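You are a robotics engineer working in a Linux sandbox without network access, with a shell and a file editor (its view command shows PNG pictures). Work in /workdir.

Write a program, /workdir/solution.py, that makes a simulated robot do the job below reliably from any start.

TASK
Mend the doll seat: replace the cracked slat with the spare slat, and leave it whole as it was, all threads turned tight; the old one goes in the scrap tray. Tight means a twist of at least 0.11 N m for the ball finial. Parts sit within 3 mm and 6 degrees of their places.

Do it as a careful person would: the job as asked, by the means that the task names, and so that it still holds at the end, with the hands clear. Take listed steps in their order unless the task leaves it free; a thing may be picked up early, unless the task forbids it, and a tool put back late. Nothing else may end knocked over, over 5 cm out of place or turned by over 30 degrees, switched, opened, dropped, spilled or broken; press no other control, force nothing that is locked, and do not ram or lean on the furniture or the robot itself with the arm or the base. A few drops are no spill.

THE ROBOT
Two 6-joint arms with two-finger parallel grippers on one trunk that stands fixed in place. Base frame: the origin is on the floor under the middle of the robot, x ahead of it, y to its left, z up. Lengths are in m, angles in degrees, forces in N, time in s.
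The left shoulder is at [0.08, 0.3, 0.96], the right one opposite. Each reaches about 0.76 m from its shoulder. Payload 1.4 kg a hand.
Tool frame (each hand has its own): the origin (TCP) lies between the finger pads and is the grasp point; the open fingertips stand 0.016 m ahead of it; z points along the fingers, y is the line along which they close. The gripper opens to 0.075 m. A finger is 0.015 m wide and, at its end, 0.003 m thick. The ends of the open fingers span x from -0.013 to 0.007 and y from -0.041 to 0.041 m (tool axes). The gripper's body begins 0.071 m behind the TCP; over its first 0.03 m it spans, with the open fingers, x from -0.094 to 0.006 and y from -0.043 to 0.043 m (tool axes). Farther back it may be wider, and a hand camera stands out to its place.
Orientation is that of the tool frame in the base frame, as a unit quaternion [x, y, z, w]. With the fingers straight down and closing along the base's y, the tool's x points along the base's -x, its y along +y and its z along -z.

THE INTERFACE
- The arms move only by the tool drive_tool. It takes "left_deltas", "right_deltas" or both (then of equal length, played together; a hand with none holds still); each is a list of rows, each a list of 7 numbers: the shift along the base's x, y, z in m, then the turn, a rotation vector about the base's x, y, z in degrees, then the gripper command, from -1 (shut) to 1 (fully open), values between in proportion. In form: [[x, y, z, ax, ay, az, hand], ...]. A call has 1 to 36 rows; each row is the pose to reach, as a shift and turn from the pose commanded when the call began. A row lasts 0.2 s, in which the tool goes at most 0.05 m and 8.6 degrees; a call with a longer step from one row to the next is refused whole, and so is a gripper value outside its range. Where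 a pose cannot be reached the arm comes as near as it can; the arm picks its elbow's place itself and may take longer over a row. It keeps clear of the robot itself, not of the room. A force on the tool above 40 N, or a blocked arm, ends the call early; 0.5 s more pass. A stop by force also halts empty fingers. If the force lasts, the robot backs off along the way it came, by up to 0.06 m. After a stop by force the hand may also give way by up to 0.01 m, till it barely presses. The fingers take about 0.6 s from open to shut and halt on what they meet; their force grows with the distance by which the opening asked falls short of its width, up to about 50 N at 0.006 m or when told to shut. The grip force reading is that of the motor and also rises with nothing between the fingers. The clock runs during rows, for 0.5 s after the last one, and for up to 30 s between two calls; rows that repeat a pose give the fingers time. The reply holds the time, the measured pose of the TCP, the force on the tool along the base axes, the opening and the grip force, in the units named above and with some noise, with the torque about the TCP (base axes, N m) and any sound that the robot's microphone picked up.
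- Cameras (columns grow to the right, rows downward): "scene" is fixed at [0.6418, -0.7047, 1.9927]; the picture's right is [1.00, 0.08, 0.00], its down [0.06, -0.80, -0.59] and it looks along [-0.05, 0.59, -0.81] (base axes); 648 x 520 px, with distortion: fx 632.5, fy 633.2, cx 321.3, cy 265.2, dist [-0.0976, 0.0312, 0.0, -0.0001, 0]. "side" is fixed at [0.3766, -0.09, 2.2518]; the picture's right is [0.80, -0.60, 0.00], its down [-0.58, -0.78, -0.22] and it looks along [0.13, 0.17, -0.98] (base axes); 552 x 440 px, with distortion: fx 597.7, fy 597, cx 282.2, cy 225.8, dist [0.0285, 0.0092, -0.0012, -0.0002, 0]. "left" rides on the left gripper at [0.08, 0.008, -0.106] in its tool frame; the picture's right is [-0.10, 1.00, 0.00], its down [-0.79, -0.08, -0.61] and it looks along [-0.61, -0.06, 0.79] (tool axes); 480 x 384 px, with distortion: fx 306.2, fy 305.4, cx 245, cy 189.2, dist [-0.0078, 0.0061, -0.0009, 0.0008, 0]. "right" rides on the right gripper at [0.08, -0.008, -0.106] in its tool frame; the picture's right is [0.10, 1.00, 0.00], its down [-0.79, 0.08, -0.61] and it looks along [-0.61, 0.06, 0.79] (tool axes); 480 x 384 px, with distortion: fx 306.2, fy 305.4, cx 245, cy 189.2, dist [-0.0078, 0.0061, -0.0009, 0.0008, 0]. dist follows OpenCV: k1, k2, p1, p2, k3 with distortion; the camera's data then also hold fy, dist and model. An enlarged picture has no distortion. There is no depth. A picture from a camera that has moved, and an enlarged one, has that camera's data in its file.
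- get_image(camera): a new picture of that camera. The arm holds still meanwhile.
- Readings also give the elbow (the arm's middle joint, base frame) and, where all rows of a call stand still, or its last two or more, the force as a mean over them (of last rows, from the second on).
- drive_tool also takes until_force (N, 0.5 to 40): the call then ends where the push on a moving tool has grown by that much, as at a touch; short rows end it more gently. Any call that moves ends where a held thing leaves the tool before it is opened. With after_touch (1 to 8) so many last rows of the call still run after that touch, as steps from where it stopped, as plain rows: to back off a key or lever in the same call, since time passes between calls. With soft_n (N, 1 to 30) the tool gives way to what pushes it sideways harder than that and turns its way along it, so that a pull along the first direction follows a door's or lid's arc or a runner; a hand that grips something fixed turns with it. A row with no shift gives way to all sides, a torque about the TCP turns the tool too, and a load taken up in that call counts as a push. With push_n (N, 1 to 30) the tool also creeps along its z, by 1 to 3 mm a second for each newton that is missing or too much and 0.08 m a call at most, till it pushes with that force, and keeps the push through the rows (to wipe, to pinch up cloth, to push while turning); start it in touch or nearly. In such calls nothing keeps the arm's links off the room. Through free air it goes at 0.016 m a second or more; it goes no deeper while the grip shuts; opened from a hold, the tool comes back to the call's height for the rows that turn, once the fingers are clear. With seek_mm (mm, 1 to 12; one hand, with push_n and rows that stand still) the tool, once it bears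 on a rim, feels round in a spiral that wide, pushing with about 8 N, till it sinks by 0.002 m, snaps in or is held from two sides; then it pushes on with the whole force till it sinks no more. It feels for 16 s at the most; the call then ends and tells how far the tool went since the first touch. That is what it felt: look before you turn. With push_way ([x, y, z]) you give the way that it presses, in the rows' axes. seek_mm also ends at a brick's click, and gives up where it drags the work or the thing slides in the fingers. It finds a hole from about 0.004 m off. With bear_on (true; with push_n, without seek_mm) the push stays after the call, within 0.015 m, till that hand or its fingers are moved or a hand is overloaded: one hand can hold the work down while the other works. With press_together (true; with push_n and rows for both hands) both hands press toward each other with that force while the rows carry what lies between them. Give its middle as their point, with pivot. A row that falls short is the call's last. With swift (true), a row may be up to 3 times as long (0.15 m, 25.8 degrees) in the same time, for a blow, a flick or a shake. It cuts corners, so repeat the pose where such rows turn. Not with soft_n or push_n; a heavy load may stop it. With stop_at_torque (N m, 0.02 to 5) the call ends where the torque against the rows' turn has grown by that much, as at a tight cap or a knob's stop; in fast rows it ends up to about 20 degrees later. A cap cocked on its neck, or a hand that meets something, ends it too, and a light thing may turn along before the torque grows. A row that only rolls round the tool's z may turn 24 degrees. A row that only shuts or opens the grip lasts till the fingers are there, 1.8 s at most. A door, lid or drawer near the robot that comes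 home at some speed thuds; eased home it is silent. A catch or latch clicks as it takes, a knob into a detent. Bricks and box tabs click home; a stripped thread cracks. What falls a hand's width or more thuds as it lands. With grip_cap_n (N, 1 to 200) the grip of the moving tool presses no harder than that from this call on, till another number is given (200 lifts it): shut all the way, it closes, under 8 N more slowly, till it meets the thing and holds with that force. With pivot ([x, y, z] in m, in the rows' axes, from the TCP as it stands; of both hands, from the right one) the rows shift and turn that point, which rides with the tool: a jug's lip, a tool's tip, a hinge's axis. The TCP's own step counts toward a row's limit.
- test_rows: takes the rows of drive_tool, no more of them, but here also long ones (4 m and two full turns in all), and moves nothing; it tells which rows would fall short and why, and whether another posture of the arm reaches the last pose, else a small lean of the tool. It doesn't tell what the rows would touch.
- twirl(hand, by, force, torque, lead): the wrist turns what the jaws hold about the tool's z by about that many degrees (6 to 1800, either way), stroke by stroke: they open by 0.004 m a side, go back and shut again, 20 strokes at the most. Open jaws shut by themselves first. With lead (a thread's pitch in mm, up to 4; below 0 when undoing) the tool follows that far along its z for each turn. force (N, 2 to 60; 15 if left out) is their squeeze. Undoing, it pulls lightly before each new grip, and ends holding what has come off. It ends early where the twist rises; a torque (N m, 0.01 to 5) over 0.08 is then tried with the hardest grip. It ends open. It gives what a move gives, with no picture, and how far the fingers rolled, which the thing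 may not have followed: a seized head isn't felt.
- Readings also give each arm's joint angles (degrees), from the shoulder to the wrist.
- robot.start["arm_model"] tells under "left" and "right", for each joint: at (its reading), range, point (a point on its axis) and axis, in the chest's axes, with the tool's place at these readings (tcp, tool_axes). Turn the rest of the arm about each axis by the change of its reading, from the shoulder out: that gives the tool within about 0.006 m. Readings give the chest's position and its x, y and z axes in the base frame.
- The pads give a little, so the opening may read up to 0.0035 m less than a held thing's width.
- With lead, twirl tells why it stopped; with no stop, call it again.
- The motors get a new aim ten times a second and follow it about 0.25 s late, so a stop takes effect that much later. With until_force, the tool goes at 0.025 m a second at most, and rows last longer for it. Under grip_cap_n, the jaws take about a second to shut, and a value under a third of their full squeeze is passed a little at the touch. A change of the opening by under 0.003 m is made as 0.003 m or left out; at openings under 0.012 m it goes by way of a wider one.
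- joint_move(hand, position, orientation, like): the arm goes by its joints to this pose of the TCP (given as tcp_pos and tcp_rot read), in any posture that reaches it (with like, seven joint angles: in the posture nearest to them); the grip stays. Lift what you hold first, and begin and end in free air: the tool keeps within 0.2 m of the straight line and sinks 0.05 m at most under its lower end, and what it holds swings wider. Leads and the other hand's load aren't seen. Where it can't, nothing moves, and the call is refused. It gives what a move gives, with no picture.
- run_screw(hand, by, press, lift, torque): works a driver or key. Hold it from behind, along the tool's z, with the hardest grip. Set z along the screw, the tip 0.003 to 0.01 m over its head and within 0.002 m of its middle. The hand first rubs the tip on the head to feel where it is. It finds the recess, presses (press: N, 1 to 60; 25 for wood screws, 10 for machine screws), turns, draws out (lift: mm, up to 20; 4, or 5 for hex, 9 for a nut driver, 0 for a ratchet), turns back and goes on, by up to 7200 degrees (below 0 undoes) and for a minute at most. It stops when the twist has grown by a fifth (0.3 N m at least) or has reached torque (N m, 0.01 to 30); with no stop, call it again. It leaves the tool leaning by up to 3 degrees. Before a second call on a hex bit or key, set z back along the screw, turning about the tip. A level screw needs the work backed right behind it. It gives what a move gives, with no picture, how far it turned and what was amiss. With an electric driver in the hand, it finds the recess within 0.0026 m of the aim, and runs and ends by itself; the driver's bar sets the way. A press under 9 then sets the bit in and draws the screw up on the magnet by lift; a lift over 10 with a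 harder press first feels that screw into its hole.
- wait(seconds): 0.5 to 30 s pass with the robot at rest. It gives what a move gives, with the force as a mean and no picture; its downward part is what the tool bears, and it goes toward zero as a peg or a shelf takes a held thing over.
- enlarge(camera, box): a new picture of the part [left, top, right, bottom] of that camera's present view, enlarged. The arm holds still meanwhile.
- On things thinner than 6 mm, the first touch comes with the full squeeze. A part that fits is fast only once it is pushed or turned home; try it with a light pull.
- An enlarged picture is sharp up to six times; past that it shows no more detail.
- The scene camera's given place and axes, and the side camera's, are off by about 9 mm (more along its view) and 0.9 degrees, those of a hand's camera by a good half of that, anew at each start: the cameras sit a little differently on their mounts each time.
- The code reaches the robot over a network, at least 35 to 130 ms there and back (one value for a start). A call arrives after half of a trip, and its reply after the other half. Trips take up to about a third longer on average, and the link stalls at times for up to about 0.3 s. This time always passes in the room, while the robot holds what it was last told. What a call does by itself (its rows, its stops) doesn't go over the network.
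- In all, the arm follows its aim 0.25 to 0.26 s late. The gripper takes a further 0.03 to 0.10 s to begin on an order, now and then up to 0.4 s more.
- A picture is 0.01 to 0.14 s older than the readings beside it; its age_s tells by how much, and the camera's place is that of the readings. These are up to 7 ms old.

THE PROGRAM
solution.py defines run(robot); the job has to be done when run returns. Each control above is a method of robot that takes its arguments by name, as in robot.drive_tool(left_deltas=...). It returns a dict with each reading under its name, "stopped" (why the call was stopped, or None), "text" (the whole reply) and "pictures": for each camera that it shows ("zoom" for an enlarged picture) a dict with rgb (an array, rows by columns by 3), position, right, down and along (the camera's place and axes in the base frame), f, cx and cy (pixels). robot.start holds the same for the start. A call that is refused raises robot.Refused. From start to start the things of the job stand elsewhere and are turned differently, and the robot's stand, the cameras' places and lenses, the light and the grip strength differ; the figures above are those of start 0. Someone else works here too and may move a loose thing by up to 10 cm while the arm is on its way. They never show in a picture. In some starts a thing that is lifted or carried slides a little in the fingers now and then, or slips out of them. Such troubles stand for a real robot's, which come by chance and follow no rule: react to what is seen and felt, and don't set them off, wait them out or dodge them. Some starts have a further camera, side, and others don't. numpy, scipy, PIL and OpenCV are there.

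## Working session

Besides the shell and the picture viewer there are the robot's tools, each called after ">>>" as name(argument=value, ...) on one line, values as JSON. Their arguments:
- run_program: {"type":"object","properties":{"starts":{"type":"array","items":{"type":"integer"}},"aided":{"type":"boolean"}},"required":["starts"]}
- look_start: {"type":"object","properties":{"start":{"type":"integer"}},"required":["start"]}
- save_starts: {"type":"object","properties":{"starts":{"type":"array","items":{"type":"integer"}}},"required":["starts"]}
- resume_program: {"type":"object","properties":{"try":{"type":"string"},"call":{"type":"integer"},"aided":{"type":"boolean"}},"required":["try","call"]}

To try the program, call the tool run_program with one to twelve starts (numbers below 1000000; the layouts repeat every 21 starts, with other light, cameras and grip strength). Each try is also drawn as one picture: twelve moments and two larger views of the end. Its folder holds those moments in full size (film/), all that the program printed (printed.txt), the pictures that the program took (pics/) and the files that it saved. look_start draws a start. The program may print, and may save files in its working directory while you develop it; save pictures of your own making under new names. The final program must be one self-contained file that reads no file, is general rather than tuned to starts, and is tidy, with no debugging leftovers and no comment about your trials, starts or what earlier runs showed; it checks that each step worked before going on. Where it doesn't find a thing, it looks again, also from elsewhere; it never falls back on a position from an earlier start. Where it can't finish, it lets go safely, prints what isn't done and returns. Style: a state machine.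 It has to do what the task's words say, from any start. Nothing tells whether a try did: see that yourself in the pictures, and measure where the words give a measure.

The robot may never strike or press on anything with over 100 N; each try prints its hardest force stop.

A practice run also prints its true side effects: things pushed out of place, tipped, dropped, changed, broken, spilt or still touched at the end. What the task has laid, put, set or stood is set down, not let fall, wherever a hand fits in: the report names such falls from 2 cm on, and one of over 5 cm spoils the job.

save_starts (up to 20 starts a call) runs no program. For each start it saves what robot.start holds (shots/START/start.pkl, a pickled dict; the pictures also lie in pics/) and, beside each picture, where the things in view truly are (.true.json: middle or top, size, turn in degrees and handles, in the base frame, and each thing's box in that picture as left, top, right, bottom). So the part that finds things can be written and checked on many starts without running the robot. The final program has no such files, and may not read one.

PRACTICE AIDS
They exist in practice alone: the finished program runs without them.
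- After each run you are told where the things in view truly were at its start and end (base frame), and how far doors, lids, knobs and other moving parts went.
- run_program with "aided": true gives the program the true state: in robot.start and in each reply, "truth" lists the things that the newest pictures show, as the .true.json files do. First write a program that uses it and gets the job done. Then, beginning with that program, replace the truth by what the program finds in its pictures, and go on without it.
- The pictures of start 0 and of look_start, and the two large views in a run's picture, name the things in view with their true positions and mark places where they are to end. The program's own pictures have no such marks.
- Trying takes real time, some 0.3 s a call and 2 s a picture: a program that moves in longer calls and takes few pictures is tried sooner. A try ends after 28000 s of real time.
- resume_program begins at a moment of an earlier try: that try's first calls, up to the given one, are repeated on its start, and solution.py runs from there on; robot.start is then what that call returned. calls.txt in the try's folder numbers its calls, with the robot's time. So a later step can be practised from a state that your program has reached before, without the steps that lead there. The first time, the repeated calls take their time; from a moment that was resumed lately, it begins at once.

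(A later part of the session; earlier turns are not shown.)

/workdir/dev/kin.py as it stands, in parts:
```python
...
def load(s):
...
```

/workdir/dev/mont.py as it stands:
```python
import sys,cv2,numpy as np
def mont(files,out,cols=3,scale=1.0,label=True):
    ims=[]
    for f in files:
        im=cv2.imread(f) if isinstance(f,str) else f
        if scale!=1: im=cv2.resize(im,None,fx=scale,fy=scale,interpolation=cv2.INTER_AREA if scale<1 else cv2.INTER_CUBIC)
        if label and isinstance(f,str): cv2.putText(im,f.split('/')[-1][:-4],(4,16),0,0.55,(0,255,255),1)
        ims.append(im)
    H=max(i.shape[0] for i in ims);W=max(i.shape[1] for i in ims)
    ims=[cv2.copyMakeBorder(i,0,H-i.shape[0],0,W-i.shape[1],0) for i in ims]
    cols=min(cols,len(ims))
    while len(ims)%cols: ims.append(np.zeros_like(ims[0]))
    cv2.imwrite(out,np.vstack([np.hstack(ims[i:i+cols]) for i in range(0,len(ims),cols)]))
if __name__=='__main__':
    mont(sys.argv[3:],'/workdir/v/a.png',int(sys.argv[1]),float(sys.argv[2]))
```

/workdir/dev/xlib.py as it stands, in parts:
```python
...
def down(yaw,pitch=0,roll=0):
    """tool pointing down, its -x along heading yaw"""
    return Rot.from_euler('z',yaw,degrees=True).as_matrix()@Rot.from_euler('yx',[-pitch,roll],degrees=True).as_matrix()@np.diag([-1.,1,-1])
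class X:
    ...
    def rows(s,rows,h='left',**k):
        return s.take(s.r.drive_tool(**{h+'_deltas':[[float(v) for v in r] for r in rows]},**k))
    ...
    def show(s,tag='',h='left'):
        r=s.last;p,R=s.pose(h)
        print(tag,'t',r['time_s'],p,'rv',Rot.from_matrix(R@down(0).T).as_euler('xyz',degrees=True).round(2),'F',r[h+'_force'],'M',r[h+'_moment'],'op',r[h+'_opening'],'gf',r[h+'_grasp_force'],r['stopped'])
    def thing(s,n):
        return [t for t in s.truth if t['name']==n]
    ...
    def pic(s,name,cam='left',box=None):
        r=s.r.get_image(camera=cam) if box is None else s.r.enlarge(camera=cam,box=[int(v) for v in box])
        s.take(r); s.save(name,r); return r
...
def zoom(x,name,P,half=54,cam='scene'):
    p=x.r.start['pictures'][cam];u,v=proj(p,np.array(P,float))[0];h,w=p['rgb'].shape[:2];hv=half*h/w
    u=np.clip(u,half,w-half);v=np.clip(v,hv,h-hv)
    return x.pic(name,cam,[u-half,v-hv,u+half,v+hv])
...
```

View /workdir/v/a.png

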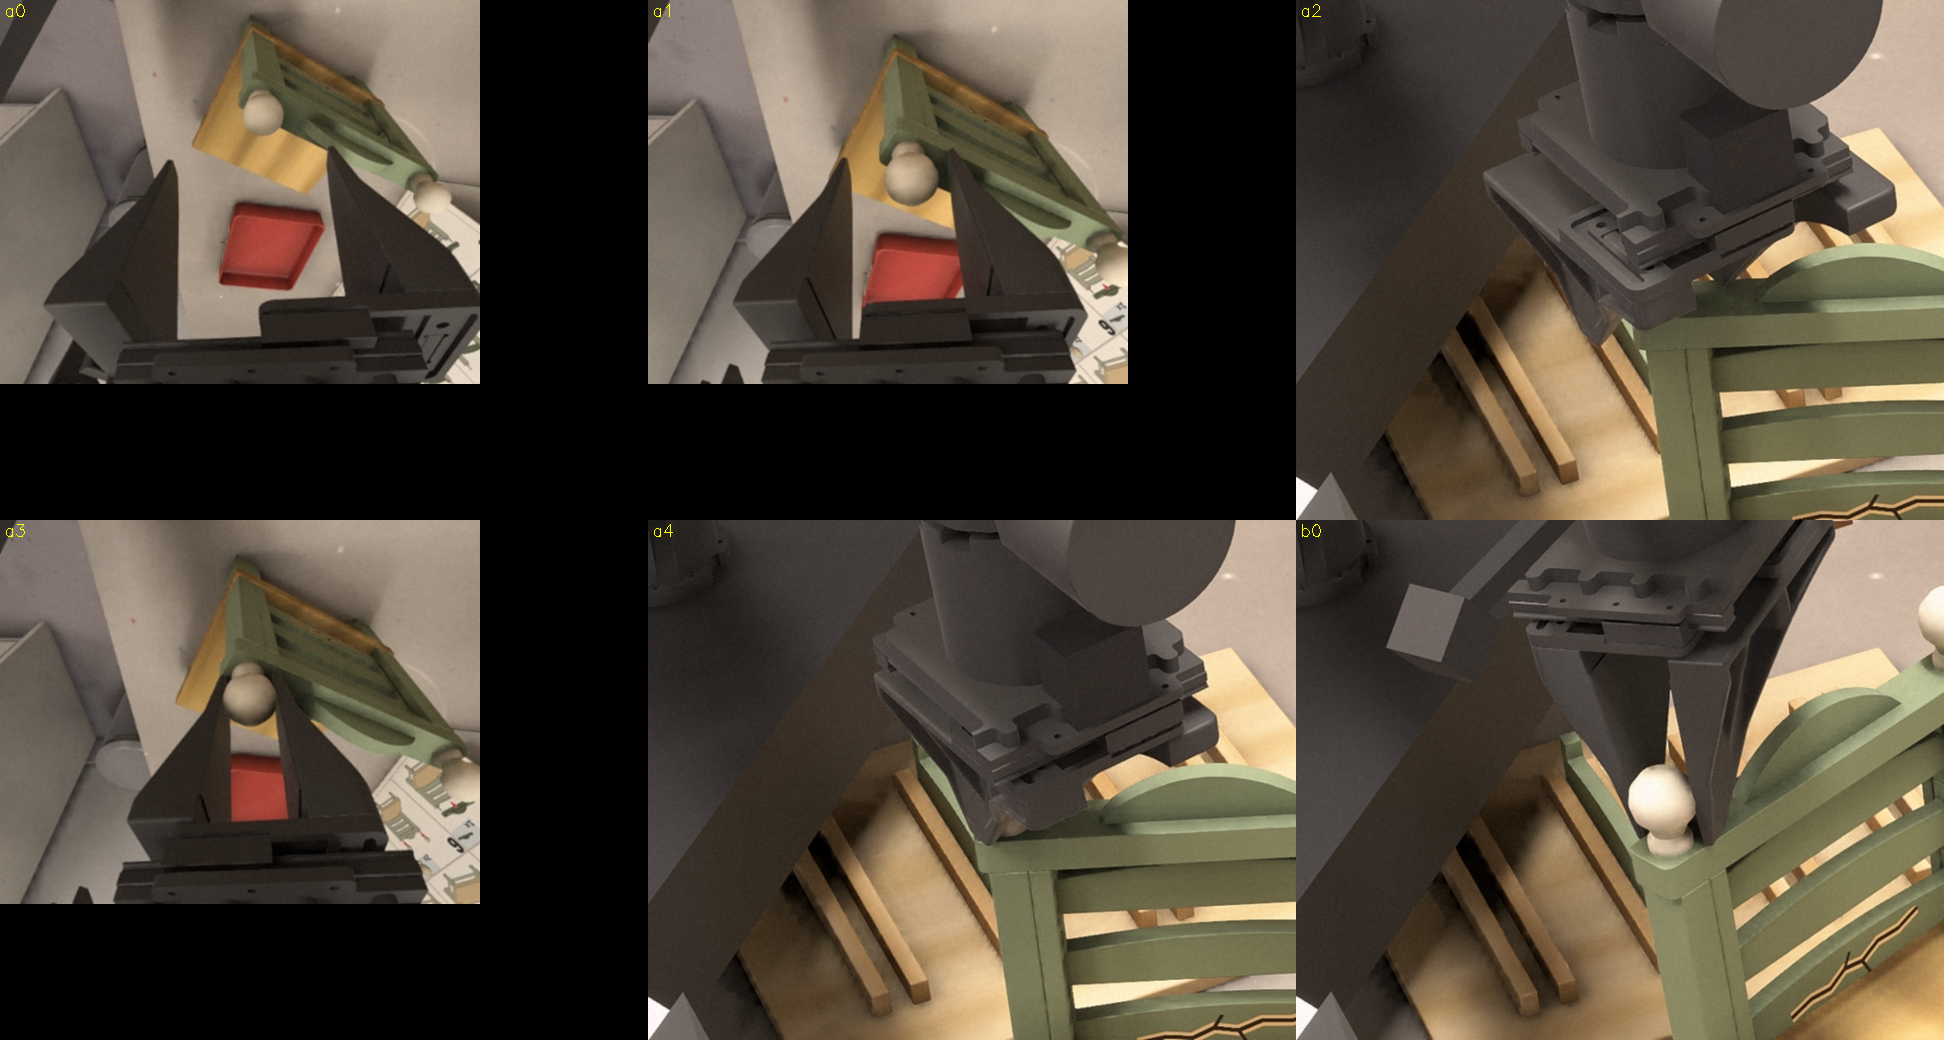

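```bash
cd /workdir/dev; cat > xarm.py <<'E'
J=[0,1,3,4,5,6]
def rotv(v):
    a=np.linalg.norm(v)
    if a<1e-12: return np.eye(3)
    k=np.array([[0,-v[2],v[1]],[v[2],0,-v[0]],[-v[1],v[0],0]])/a
    return np.eye(3)+np.sin(a)*k+(1-np.cos(a))*k@k
def logr(R): return Rot.from_matrix(R).as_rotvec()
class Kin:
    def __init__(s,start,h):
        m=start['arm_model'][h]; c=np.array(start['chest position'])
        s.q0=np.radians(m['at'])[J]; s.rng=np.radians(m['range'])[J]; s.pt=np.array(m['point'])[J]+c; s.ax=np.array(m['axis'])[J]
        s.ax/=np.linalg.norm(s.ax,axis=1)[:,None]
        s.tcp=np.array(m['tcp'])+c; s.R=Rot.from_matrix(np.array(m['tool_axes']).T).as_matrix()
    def fk(s,q):
        R=np.eye(3);t=np.zeros(3);A=[];P=[]
        for i in range(6):
            A.append(R@s.ax[i]);P.append(R@s.pt[i]+t)
            Ri=rotv(s.ax[i]*(q[i]-s.q0[i])); t=t+R@(s.pt[i]-Ri@s.pt[i]); R=R@Ri
        p=R@s.tcp+t;A=np.array(A);P=np.array(P)
        return p,R@s.R,np.vstack([np.cross(A,p-P).T,A.T])
    def ik(s,p,R,q=None):
        q=s.q0.copy() if q is None else q.copy()
        for i in range(60):
            p0,R0,Jm=s.fk(q)
            e=np.r_[p-p0,logr(R@R0.T)]
            if np.linalg.norm(e)<1e-6: return q,True
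            d=np.linalg.solve(Jm.T@Jm+1e-6*np.eye(6),Jm.T@e); q+=d*min(1,0.3/np.abs(d).max())
        return q,False
    def margin(s,q): return np.degrees(np.minimum(q-s.rng[:,0],s.rng[:,1]-q))
class JA:
    def __init__(s,x,h):
        s.x=x;s.h=h;s.K=Kin(x.r.start,h);s.qc=s.q();s.log=[]
    def q(s):
        p,R=s.x.pose(s.h);q=np.radians(s.x.last[s.h+'_joint angles'])[J]
        p0,R0,Jm=s.K.fk(q);W=np.r_[[1/1e-4]*3,[1/6e-4]*3]
        return q+np.linalg.lstsq(np.vstack([Jm*W[:,None],np.eye(6)/5e-4]),np.r_[np.r_[p-p0,logr(R@R0.T)]*W,np.zeros(6)],rcond=None)[0]
    def play(s,qs,g=None,**k):
        if g is not None: s.x.g[s.h]=g
        p0,R0,_=s.K.fk(s.qc);rows=[]
        for q in qs:
            p,R,_=s.K.fk(q);rows.append([*(p-p0),*np.degrees(logr(R@R0.T)),s.x.g[s.h]])
        r=s.x.rows(rows,s.h,**k);s.qc=qs[-1].copy()
        q=s.q();tau=s.K.fk(q)[2].T@np.r_[r[s.h+'_force'],r[s.h+'_moment']]
        s.log.append(dict(qc=s.qc.copy(),q=q,tau=tau,t=r['time_s']))
        if r['stopped']: print('STOP',r['stopped'])
        return r
    def to(s,q,hold=1,**k):
        p0,R0,_=s.K.fk(s.qc);p,R,_=s.K.fk(q)
        n=int(np.ceil(max(np.linalg.norm(p-p0)/0.025,np.degrees(np.abs(q-s.qc).max())/4.5,np.degrees(np.linalg.norm(logr(R@R0.T)))/6,1e-3)))
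        qs=[s.qc+(q-s.qc)*i/n for i in range(1,n+1)]+[q]*hold
        while qs: r=s.play(qs[:36],**k);qs=qs[36:]
        return r
    def pose(s,p,R,it=0,**k):
        q,ok=s.K.ik(np.array(p,float),R,s.qc); assert ok and s.K.margin(q).min()>0.5,(p,np.degrees(q))
        r=s.to(q,**k)
        for i in range(it): r=s.to(s.qc+q-s.q(),**k)
        return r
E
cat > e3.py <<'E'
def run(robot):
    x=X(robot);L=JA(x,'left')
    t=x.thing('top rail')[0]; c=np.array(t['centre']); yaw=t['yaw']
    L.pose([0.33,0.3,0.98],down(0))
    L.pose([c[0],c[1],0.965],down(yaw,10))
    k=0
    for j in range(6):
        st=np.radians([0.12,0.12,0.15,0.3,0.3,0.4][j])
        for sg in [1]*10+[-1]*20+[1]*10:
            q=L.qc.copy();q[j]+=sg*st;L.play([q,q]);L.log[-1]['j']=j
            if k%2==0: x.pic(f'p{k:03d}');L.log[-1]['pic']=f'p{k:03d}'
            k+=1
    pickle.dump(L.log,open('log.pkl','wb'))
E
cat xlib.py xarm.py e3.py > ../solution.py
```

```text
(no output)
```

>>> run_program(starts=[5])

```text
start 5: the program crashed; ended at 0 s after 0 calls; force stops 0; side effects: none; picture: runs/006_start5/film.png
truly, at the start (base frame, m): doll seat frame middle [0.385, 0.087, 0.815], turned -16.0 degrees; spare slat middle [0.209, 0.315, 0.746], turned -54.0 degrees; back slat middle [0.401, 0.144, 0.835], turned -16.0 degrees; back slat middle [0.401, 0.144, 0.869], turned -16.0 degrees; top rail middle [0.401, 0.144, 0.903], turned -16.0 degrees; ball finial middle [0.332, 0.164, 0.916], turned -16.0 degrees; ball finial middle [0.471, 0.124, 0.916], turned -16.0 degrees; cracked slat middle [0.401, 0.144, 0.801], turned -16.0 degrees; scrap top [0.601, -0.091, 0.724], turned -34.0 degrees; slat stand middle [0.233, 0.332, 0.73], turned -54.0 degrees; scrap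 tray middle [0.601, -0.091, 0.737], turned -34.0 degrees
truly, at the end (base frame, m): doll seat frame middle [0.385, 0.087, 0.815], turned -16.0 degrees; spare slat middle [0.209, 0.315, 0.746], turned -54.0 degrees; back slat middle [0.401, 0.144, 0.835], turned -16.0 degrees; back slat middle [0.401, 0.144, 0.869], turned -16.0 degrees; top rail middle [0.401, 0.144, 0.903], turned -16.0 degrees; ball finial middle [0.332, 0.164, 0.916], turned -16.0 degrees; ball finial middle [0.471, 0.124, 0.916], turned -16.0 degrees; cracked slat middle [0.401, 0.144, 0.801], turned -16.0 degrees; scrap top [0.601, -0.091, 0.724], turned -34.0 degrees; slat stand middle [0.233, 0.332, 0.73], turned -54.0 degrees; scrap tray middle [0.601, -0.091, 0.737], turned -34.0 degrees
Traceback (most recent call last):
  File "solution.py", line 115, in run
    t=x.thing('top rail')[0]; c=np.array(t['centre']); yaw=t['yaw']
      ~~~~~~~^^^^^^^^^^^^
  File "solution.py", line 35, in thing
    return [t for t in s.truth if t['name']==n]
                       ^^^^^^^
TypeError: 'NoneType' object is not iterable
```

>>> run_program(starts=[5], aided=true)

```text
start 5: the program ran to its end; ended at 257 s after 362 calls; force stops 0; side effects: none; picture: runs/007_start5/film.png
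truly, at the start (base frame, m): doll seat frame middle [0.385, 0.087, 0.815], turned -16.0 degrees; spare slat middle [0.209, 0.315, 0.746], turned -54.0 degrees; back slat middle [0.401, 0.144, 0.835], turned -16.0 degrees; back slat middle [0.401, 0.144, 0.869], turned -16.0 degrees; top rail middle [0.401, 0.144, 0.903], turned -16.0 degrees; ball finial middle [0.332, 0.164, 0.916], turned -16.0 degrees; ball finial middle [0.471, 0.124, 0.916], turned -16.0 degrees; cracked slat middle [0.401, 0.144, 0.801], turned -16.0 degrees; scrap top [0.601, -0.091, 0.724], turned -34.0 degrees; slat stand middle [0.233, 0.332, 0.73], turned -54.0 degrees; scrap tray middle [0.601, -0.091, 0.737], turned -34.0 degrees
truly, at the end (base frame, m): doll seat frame middle [0.385, 0.087, 0.815], turned -16.0 degrees; spare slat middle [0.209, 0.315, 0.746], turned -54.0 degrees; back slat middle [0.401, 0.144, 0.835], turned -16.0 degrees; back slat middle [0.401, 0.144, 0.869], turned -16.0 degrees; top rail middle [0.401, 0.144, 0.903], turned -16.0 degrees; ball finial middle [0.332, 0.164, 0.916], turned -16.0 degrees; ball finial middle [0.471, 0.124, 0.916], turned -16.0 degrees; cracked slat middle [0.401, 0.144, 0.801], turned -16.0 degrees; scrap top [0.601, -0.091, 0.724], turned -34.0 degrees; scrap tray middle [0.601, -0.091, 0.737], turned -34.0 degrees; slat stand middle [0.233, 0.332, 0.73], turned -54.0 degrees
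```

```bash
cd /workdir/runs/007_start5; python3 - <<'E'
import pickle,numpy as np
np.set_printoptions(precision=2,suppress=True,linewidth=220)
L=pickle.load(open('log.pkl','rb'))
for j in range(6):
    l=[e for e in L if e.get('j')==j]
    q0=l[0]['q'][j]
    qc=np.degrees([e['qc'][j]-q0 for e in l]);q=np.degrees([e['q'][j]-q0 for e in l]);tau=np.array([e['tau'][j] for e in l])
    A=np.polyfit(np.radians(qc-q),tau,1)
    print('joint',j,'Kp',A,'res',np.std(np.polyval(A,np.radians(qc-q))-tau))
    print(' q  ',q);print(' c-q',qc-q)
E
```

```text
joint 0 Kp [-47.69   0.04] res 0.18786839120868754
 q   [ 0.   -0.01  0.22  0.31  0.36  0.53  0.58  0.72  0.73  0.8   0.81  0.82  0.81  0.8   0.79  0.74  0.64  0.58  0.51  0.49  0.47  0.42  0.37  0.29  0.16  0.01 -0.1  -0.22 -0.21 -0.29 -0.3  -0.31 -0.28 -0.23 -0.2  -0.19
 -0.13 -0.08  0.    0.03]
 c-q [ 0.38  0.51  0.4   0.43  0.5   0.45  0.52  0.5   0.61  0.66  0.53  0.4   0.29  0.18  0.07  0.   -0.02 -0.08 -0.13 -0.23 -0.33 -0.4  -0.47 -0.51 -0.5  -0.47 -0.48 -0.48 -0.6  -0.65 -0.52 -0.39 -0.3  -0.23 -0.14 -0.03
  0.03  0.1   0.14  0.23]
joint 1 Kp [-7.26  0.26] res 0.3556215907224468
 q   [ 0.   -0.    0.04  0.03  0.06  0.08  0.47  0.48  0.49  0.49  0.5   0.56  0.56  0.57  0.57  0.57  0.55  0.55  0.55  0.57  0.5   0.5   0.57  0.56  0.56  0.52  0.51  0.51  0.5   0.48  0.48  0.48  0.48  0.48  0.49  0.49
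  0.49  0.49  0.49  0.5 ]
 c-q [ 0.9   1.02  1.1   1.23  1.32  1.41  1.14  1.26  1.37  1.49  1.36  1.17  1.05  0.93  0.81  0.69  0.59  0.47  0.34  0.21  0.16  0.03 -0.15 -0.27 -0.38 -0.46 -0.57 -0.69 -0.81 -0.91 -0.79 -0.66 -0.54 -0.42 -0.31 -0.19
 -0.07  0.05  0.16  0.28]
joint 2 Kp [-150.88   -0.06] res 0.7445568876255291
 q   [ 0.    0.    0.01  0.02  0.05  0.34  0.35  0.74  0.74  1.04  1.1   1.1   1.11  1.05  1.04  1.04  1.04  1.03  0.95  0.84  0.77  0.63  0.25  0.01 -0.48 -0.58 -0.59 -0.59 -0.7  -0.97 -0.97 -0.99 -0.98 -0.98 -0.98 -0.98
 -0.97 -0.96 -0.9  -0.6 ]
 c-q [ 0.    0.15  0.29  0.43  0.55  0.41  0.56  0.32  0.46  0.32  0.11 -0.05 -0.2  -0.3  -0.44 -0.59 -0.73 -0.87 -0.94 -0.99 -1.06 -1.07 -0.84 -0.76 -0.41 -0.47 -0.61 -0.75 -0.79 -0.67 -0.52 -0.36 -0.21 -0.06  0.08  0.23
  0.38  0.52  0.6   0.45]
joint 3 Kp [-21.91  -0.11] res 0.4096795323426614
 q   [ 0.    0.08  0.06  0.07  0.07  0.29  0.56  1.    0.97  1.66  1.96  1.85  1.87  1.88  1.87  1.78  1.7   1.49  0.95  0.64  0.57  0.56  0.08 -0.43 -0.45 -0.92 -1.16 -1.45 -1.64 -2.24 -2.31 -2.31 -2.25 -2.25 -2.23 -2.28
 -1.96 -1.68 -1.7  -1.53]
 c-q [-0.05  0.17  0.5   0.78  1.08  1.17  1.19  1.05  1.38  0.99  0.39  0.2  -0.12 -0.42 -0.72 -0.92 -1.15 -1.24 -1.   -0.99 -1.22 -1.51 -1.33 -1.12 -1.4  -1.22 -1.29 -1.3  -1.41 -1.11 -0.74 -0.44 -0.19  0.1   0.38  0.73
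  0.71  0.73  1.05  1.18]
joint 4 Kp [-7.1   0.03] res 0.08405068232173335
 q   [ 0.   -0.    0.42  0.48  0.94  0.92  1.3   1.73  2.17  2.22  2.22  2.17  2.12  2.12  2.01  1.99  1.94  1.94  1.95  1.34  1.29  0.69  0.7   0.14  0.13 -0.19 -0.58 -0.96 -1.27 -1.61 -1.62 -1.49 -1.49 -1.39 -1.39 -1.39
 -1.28 -1.29 -0.8  -0.8 ]
 c-q [ 0.65  0.95  0.83  1.07  0.91  1.23  1.15  1.02  0.87  1.13  0.83  0.58  0.33  0.03 -0.16 -0.44 -0.69 -0.99 -1.3  -0.99 -1.24 -0.94 -1.25 -0.99 -1.28 -1.26 -1.17 -1.09 -1.08 -1.04 -0.73 -0.56 -0.26 -0.06  0.24  0.54
  0.73  1.04  0.85  1.15]
joint 5 Kp [-6.83  0.01] res 0.037176700401483735
 q   [ 0.    0.04  0.65  0.68  1.28  1.78  1.85  2.45  2.97  3.08  3.08  3.06  3.02  2.93  2.93  2.55  2.05  1.68  1.3   0.95  0.45  0.15 -0.35 -0.74 -1.1  -1.59 -1.92 -2.42 -2.91 -3.24 -3.23 -3.23 -3.12 -3.13 -2.51 -2.45
 -1.81 -1.81 -1.22 -0.63]
 c-q [ 0.51  0.87  0.67  1.03  0.83  0.73  1.06  0.87  0.74  1.04  0.63  0.25 -0.1  -0.42 -0.81 -0.84 -0.74 -0.77 -0.78 -0.84 -0.74 -0.84 -0.74 -0.74 -0.79 -0.7  -0.77 -0.67 -0.57 -0.65 -0.26  0.14  0.44  0.84  0.62  0.96
  0.72  1.12  0.93  0.74]
```

```bash
cd /workdir/dev; cat > e4.py <<'E'
def run(robot):
    x=X(robot);L=JA(x,'left');Rr=JA(x,'right')
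    t=x.thing('top rail')[0]; c=np.array(t['centre']); yaw=t['yaw']
    st=x.thing('slat stand')[0]; sp=x.thing('spare slat')[0]
    L.pose([0.33,0.3,0.98],down(0))
    L.pose([0.40,0.42,0.80],down(20))
    for i,g in enumerate([1,0,-0.7,-1]):
        L.play([L.qc]*4,g=g); x.show(); x.pic(f'f{i}')
    x.pic('f4','left',[215,120,295,184])
    L.play([L.qc]*4,g=1)
    x.pic('f5','left',[130,120,210,184]); x.pic('f6','left',[290,110,370,174])
    zoom(x,'f7',x.pose()[0]+[0,0,.02])
    # stand
    s=np.array(sp['centre'])
    for i,(dz,dy) in enumerate([(0.2,0),(0.12,0),(0.07,0),(0.04,0)]):
        R=down(sp['yaw'])
        q,ok=L.K.ik(s+[0,0,dz],R,L.qc); print(np.degrees(q))
        if i==0: L.pose([0.33,0.35,0.95],down(0))
        try:
            L.pose(s+[0,0,dz],R,it=1); x.show(); x.pic(f's{i}')
        except Exception as e: print('ERR',e)
    zoom(x,'s4',s+[0,0,.1],100); zoom(x,'s5',s+[0,0,.1],100,'side')
    x.pic('s6','left',[170,0,330,128])
    L.pose([0.33,0.35,0.95],down(0))
    # chair from several sides
    k=0
    for p,yw,pit in [((-.10,0.0,0.03),0,0),((-.09,0.06,0.03),-40,0),((0,0.06,0.02),-70,0),((-.08,-.06,0.03),30,0),((0,0,0.06),0,10)]:
        P=c+rotv(np.array([0,0,np.radians(yaw)]))@np.array(p)+[0,0,.03]
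        try:
            L.pose(P,down(yaw+yw,pit),it=1); x.pic(f'c{k}');x.pic(f'c{k}z','left',[150,20,370,196])
        except Exception as e: print('ERR',e)
        k+=1
    L.pose([0.33,0.35,0.97],down(0))
    for p,yw,pit in [((0,-.16,-0.02),70,40),((0.05,-.14,0.02),60,30),((-.05,-.18,-0.08),60,30)]:
        P=c+rotv(np.array([0,0,np.radians(yaw)]))@np.array(p)
        try:
            Rr.pose(P,down(yaw+yw,pit),it=1); x.pic(f'c{k}','right');x.pic(f'c{k}z','right',[150,20,370,196])
        except Exception as e: print('ERR',e)
        k+=1
E
cat xlib.py xarm.py e4.py > ../solution.py
```

```text
(no output)
```

>>> run_program(starts=[8], aided=true)

```text
start 8: the program ran to its end; ended at 71 s after 65 calls; force stops 0; side effects: none; picture: runs/008_start8/film.png
truly, at the start (base frame, m): doll seat frame middle [0.371, 0.044, 0.815], turned -8.0 degrees; spare slat middle [0.217, 0.318, 0.746], turned -47.0 degrees; back slat middle [0.379, 0.103, 0.835], turned -8.0 degrees; back slat middle [0.379, 0.103, 0.869], turned -8.0 degrees; top rail middle [0.379, 0.103, 0.903], turned -8.0 degrees; ball finial middle [0.308, 0.113, 0.916], turned -8.0 degrees; ball finial middle [0.451, 0.092, 0.916], turned -8.0 degrees; cracked slat middle [0.379, 0.103, 0.801], turned -8.0 degrees; scrap top [0.601, -0.12, 0.724], turned -50.0 degrees; slat stand middle [0.239, 0.339, 0.73], turned -47.0 degrees; scrap tray middle [0.601, -0.12, 0.737], turned -50.0 degrees
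truly, at the end (base frame, m): doll seat frame middle [0.371, 0.044, 0.815], turned -8.0 degrees; spare slat middle [0.217, 0.318, 0.746], turned -47.0 degrees; back slat middle [0.379, 0.103, 0.835], turned -8.0 degrees; back slat middle [0.379, 0.103, 0.869], turned -8.0 degrees; top rail middle [0.379, 0.103, 0.903], turned -8.0 degrees; ball finial middle [0.308, 0.113, 0.916], turned -8.0 degrees; ball finial middle [0.451, 0.092, 0.916], turned -8.0 degrees; cracked slat middle [0.379, 0.103, 0.801], turned -8.0 degrees; scrap top [0.601, -0.12, 0.724], turned -50.0 degrees; slat stand middle [0.239, 0.339, 0.73], turned -47.0 degrees; scrap tray middle [0.601, -0.12, 0.737], turned -50.0 degrees
 t 6.3 [0.4033 0.4189 0.8088] rv [ 0.   -0.7  18.89] F [3.3, 0.3, 2.6] M [-0.08, 0.15, -0.13] op 0.0751 gf 0.0 None
 t 8.1 [0.4032 0.4189 0.8086] rv [ 0.02 -0.58 18.89] F [0.2, -0.4, 3.2] M [-0.05, 0.11, -0.09] op 0.038 gf 0.1 None
 t 9.8 [0.403  0.419  0.8085] rv [ 0.02 -0.58 18.89] F [0.9, -0.2, 2.6] M [0.03, 0.1, -0.07] op 0.011 gf 0.0 None
 t 11.4 [0.4028 0.419  0.8084] rv [ 0.02 -0.58 18.89] F [1.1, -1.6, 2.4] M [0.01, 0.09, -0.06] op 0.0 gf 44.6 None
[  4.3671 -18.4433 127.6982  70.7535  89.9957 -42.6292]
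 t 19.8 [0.2192 0.3174 0.9455] rv [ -0.16  -0.2  -47.54] F [5.9, 0.5, 1.5] M [-0.03, -0.15, 0.08] op 0.0745 gf 0.1 None
[  4.3671 -12.9064 142.7779  50.1368  89.9957 -42.6292]
 t 22.9 [0.2187 0.3173 0.8658] rv [  0.28  -0.63 -47.29] F [-0.2, 0.8, 3.7] M [-0.04, 0.17, -0.07] op 0.0745 gf 0.0 None
[  4.3671  -4.7216 149.8674  34.8626  89.9957 -42.6292]
 t 25.7 [0.2176 0.3177 0.8151] rv [ -0.26   0.01 -47.13] F [-0.3, -0.1, 3.6] M [-0.04, 0.15, -0.03] op 0.0745 gf 0.1 None
[  4.3671   2.2847 152.9842  24.7395  89.9957 -42.6292]
 t 28.1 [0.2175 0.3173 0.7863] rv [  0.18  -0.42 -47.18] F [1.1, 0.1, 4.7] M [-0.05, 0.12, -0.02] op 0.0745 gf 0.0 None
```

```bash
cd /workdir/runs/008_start8; python3 /workdir/dev/mont.py 4 0.85 f?.png s?.png;  python3 /workdir/dev/mont.py 4 1 c?.png c?z.png; mv ../../v/a.png ../../v/b.png;python3 /workdir/dev/mont.py 4 0.75 f?.png s?.png
```

```text
(no output)
```

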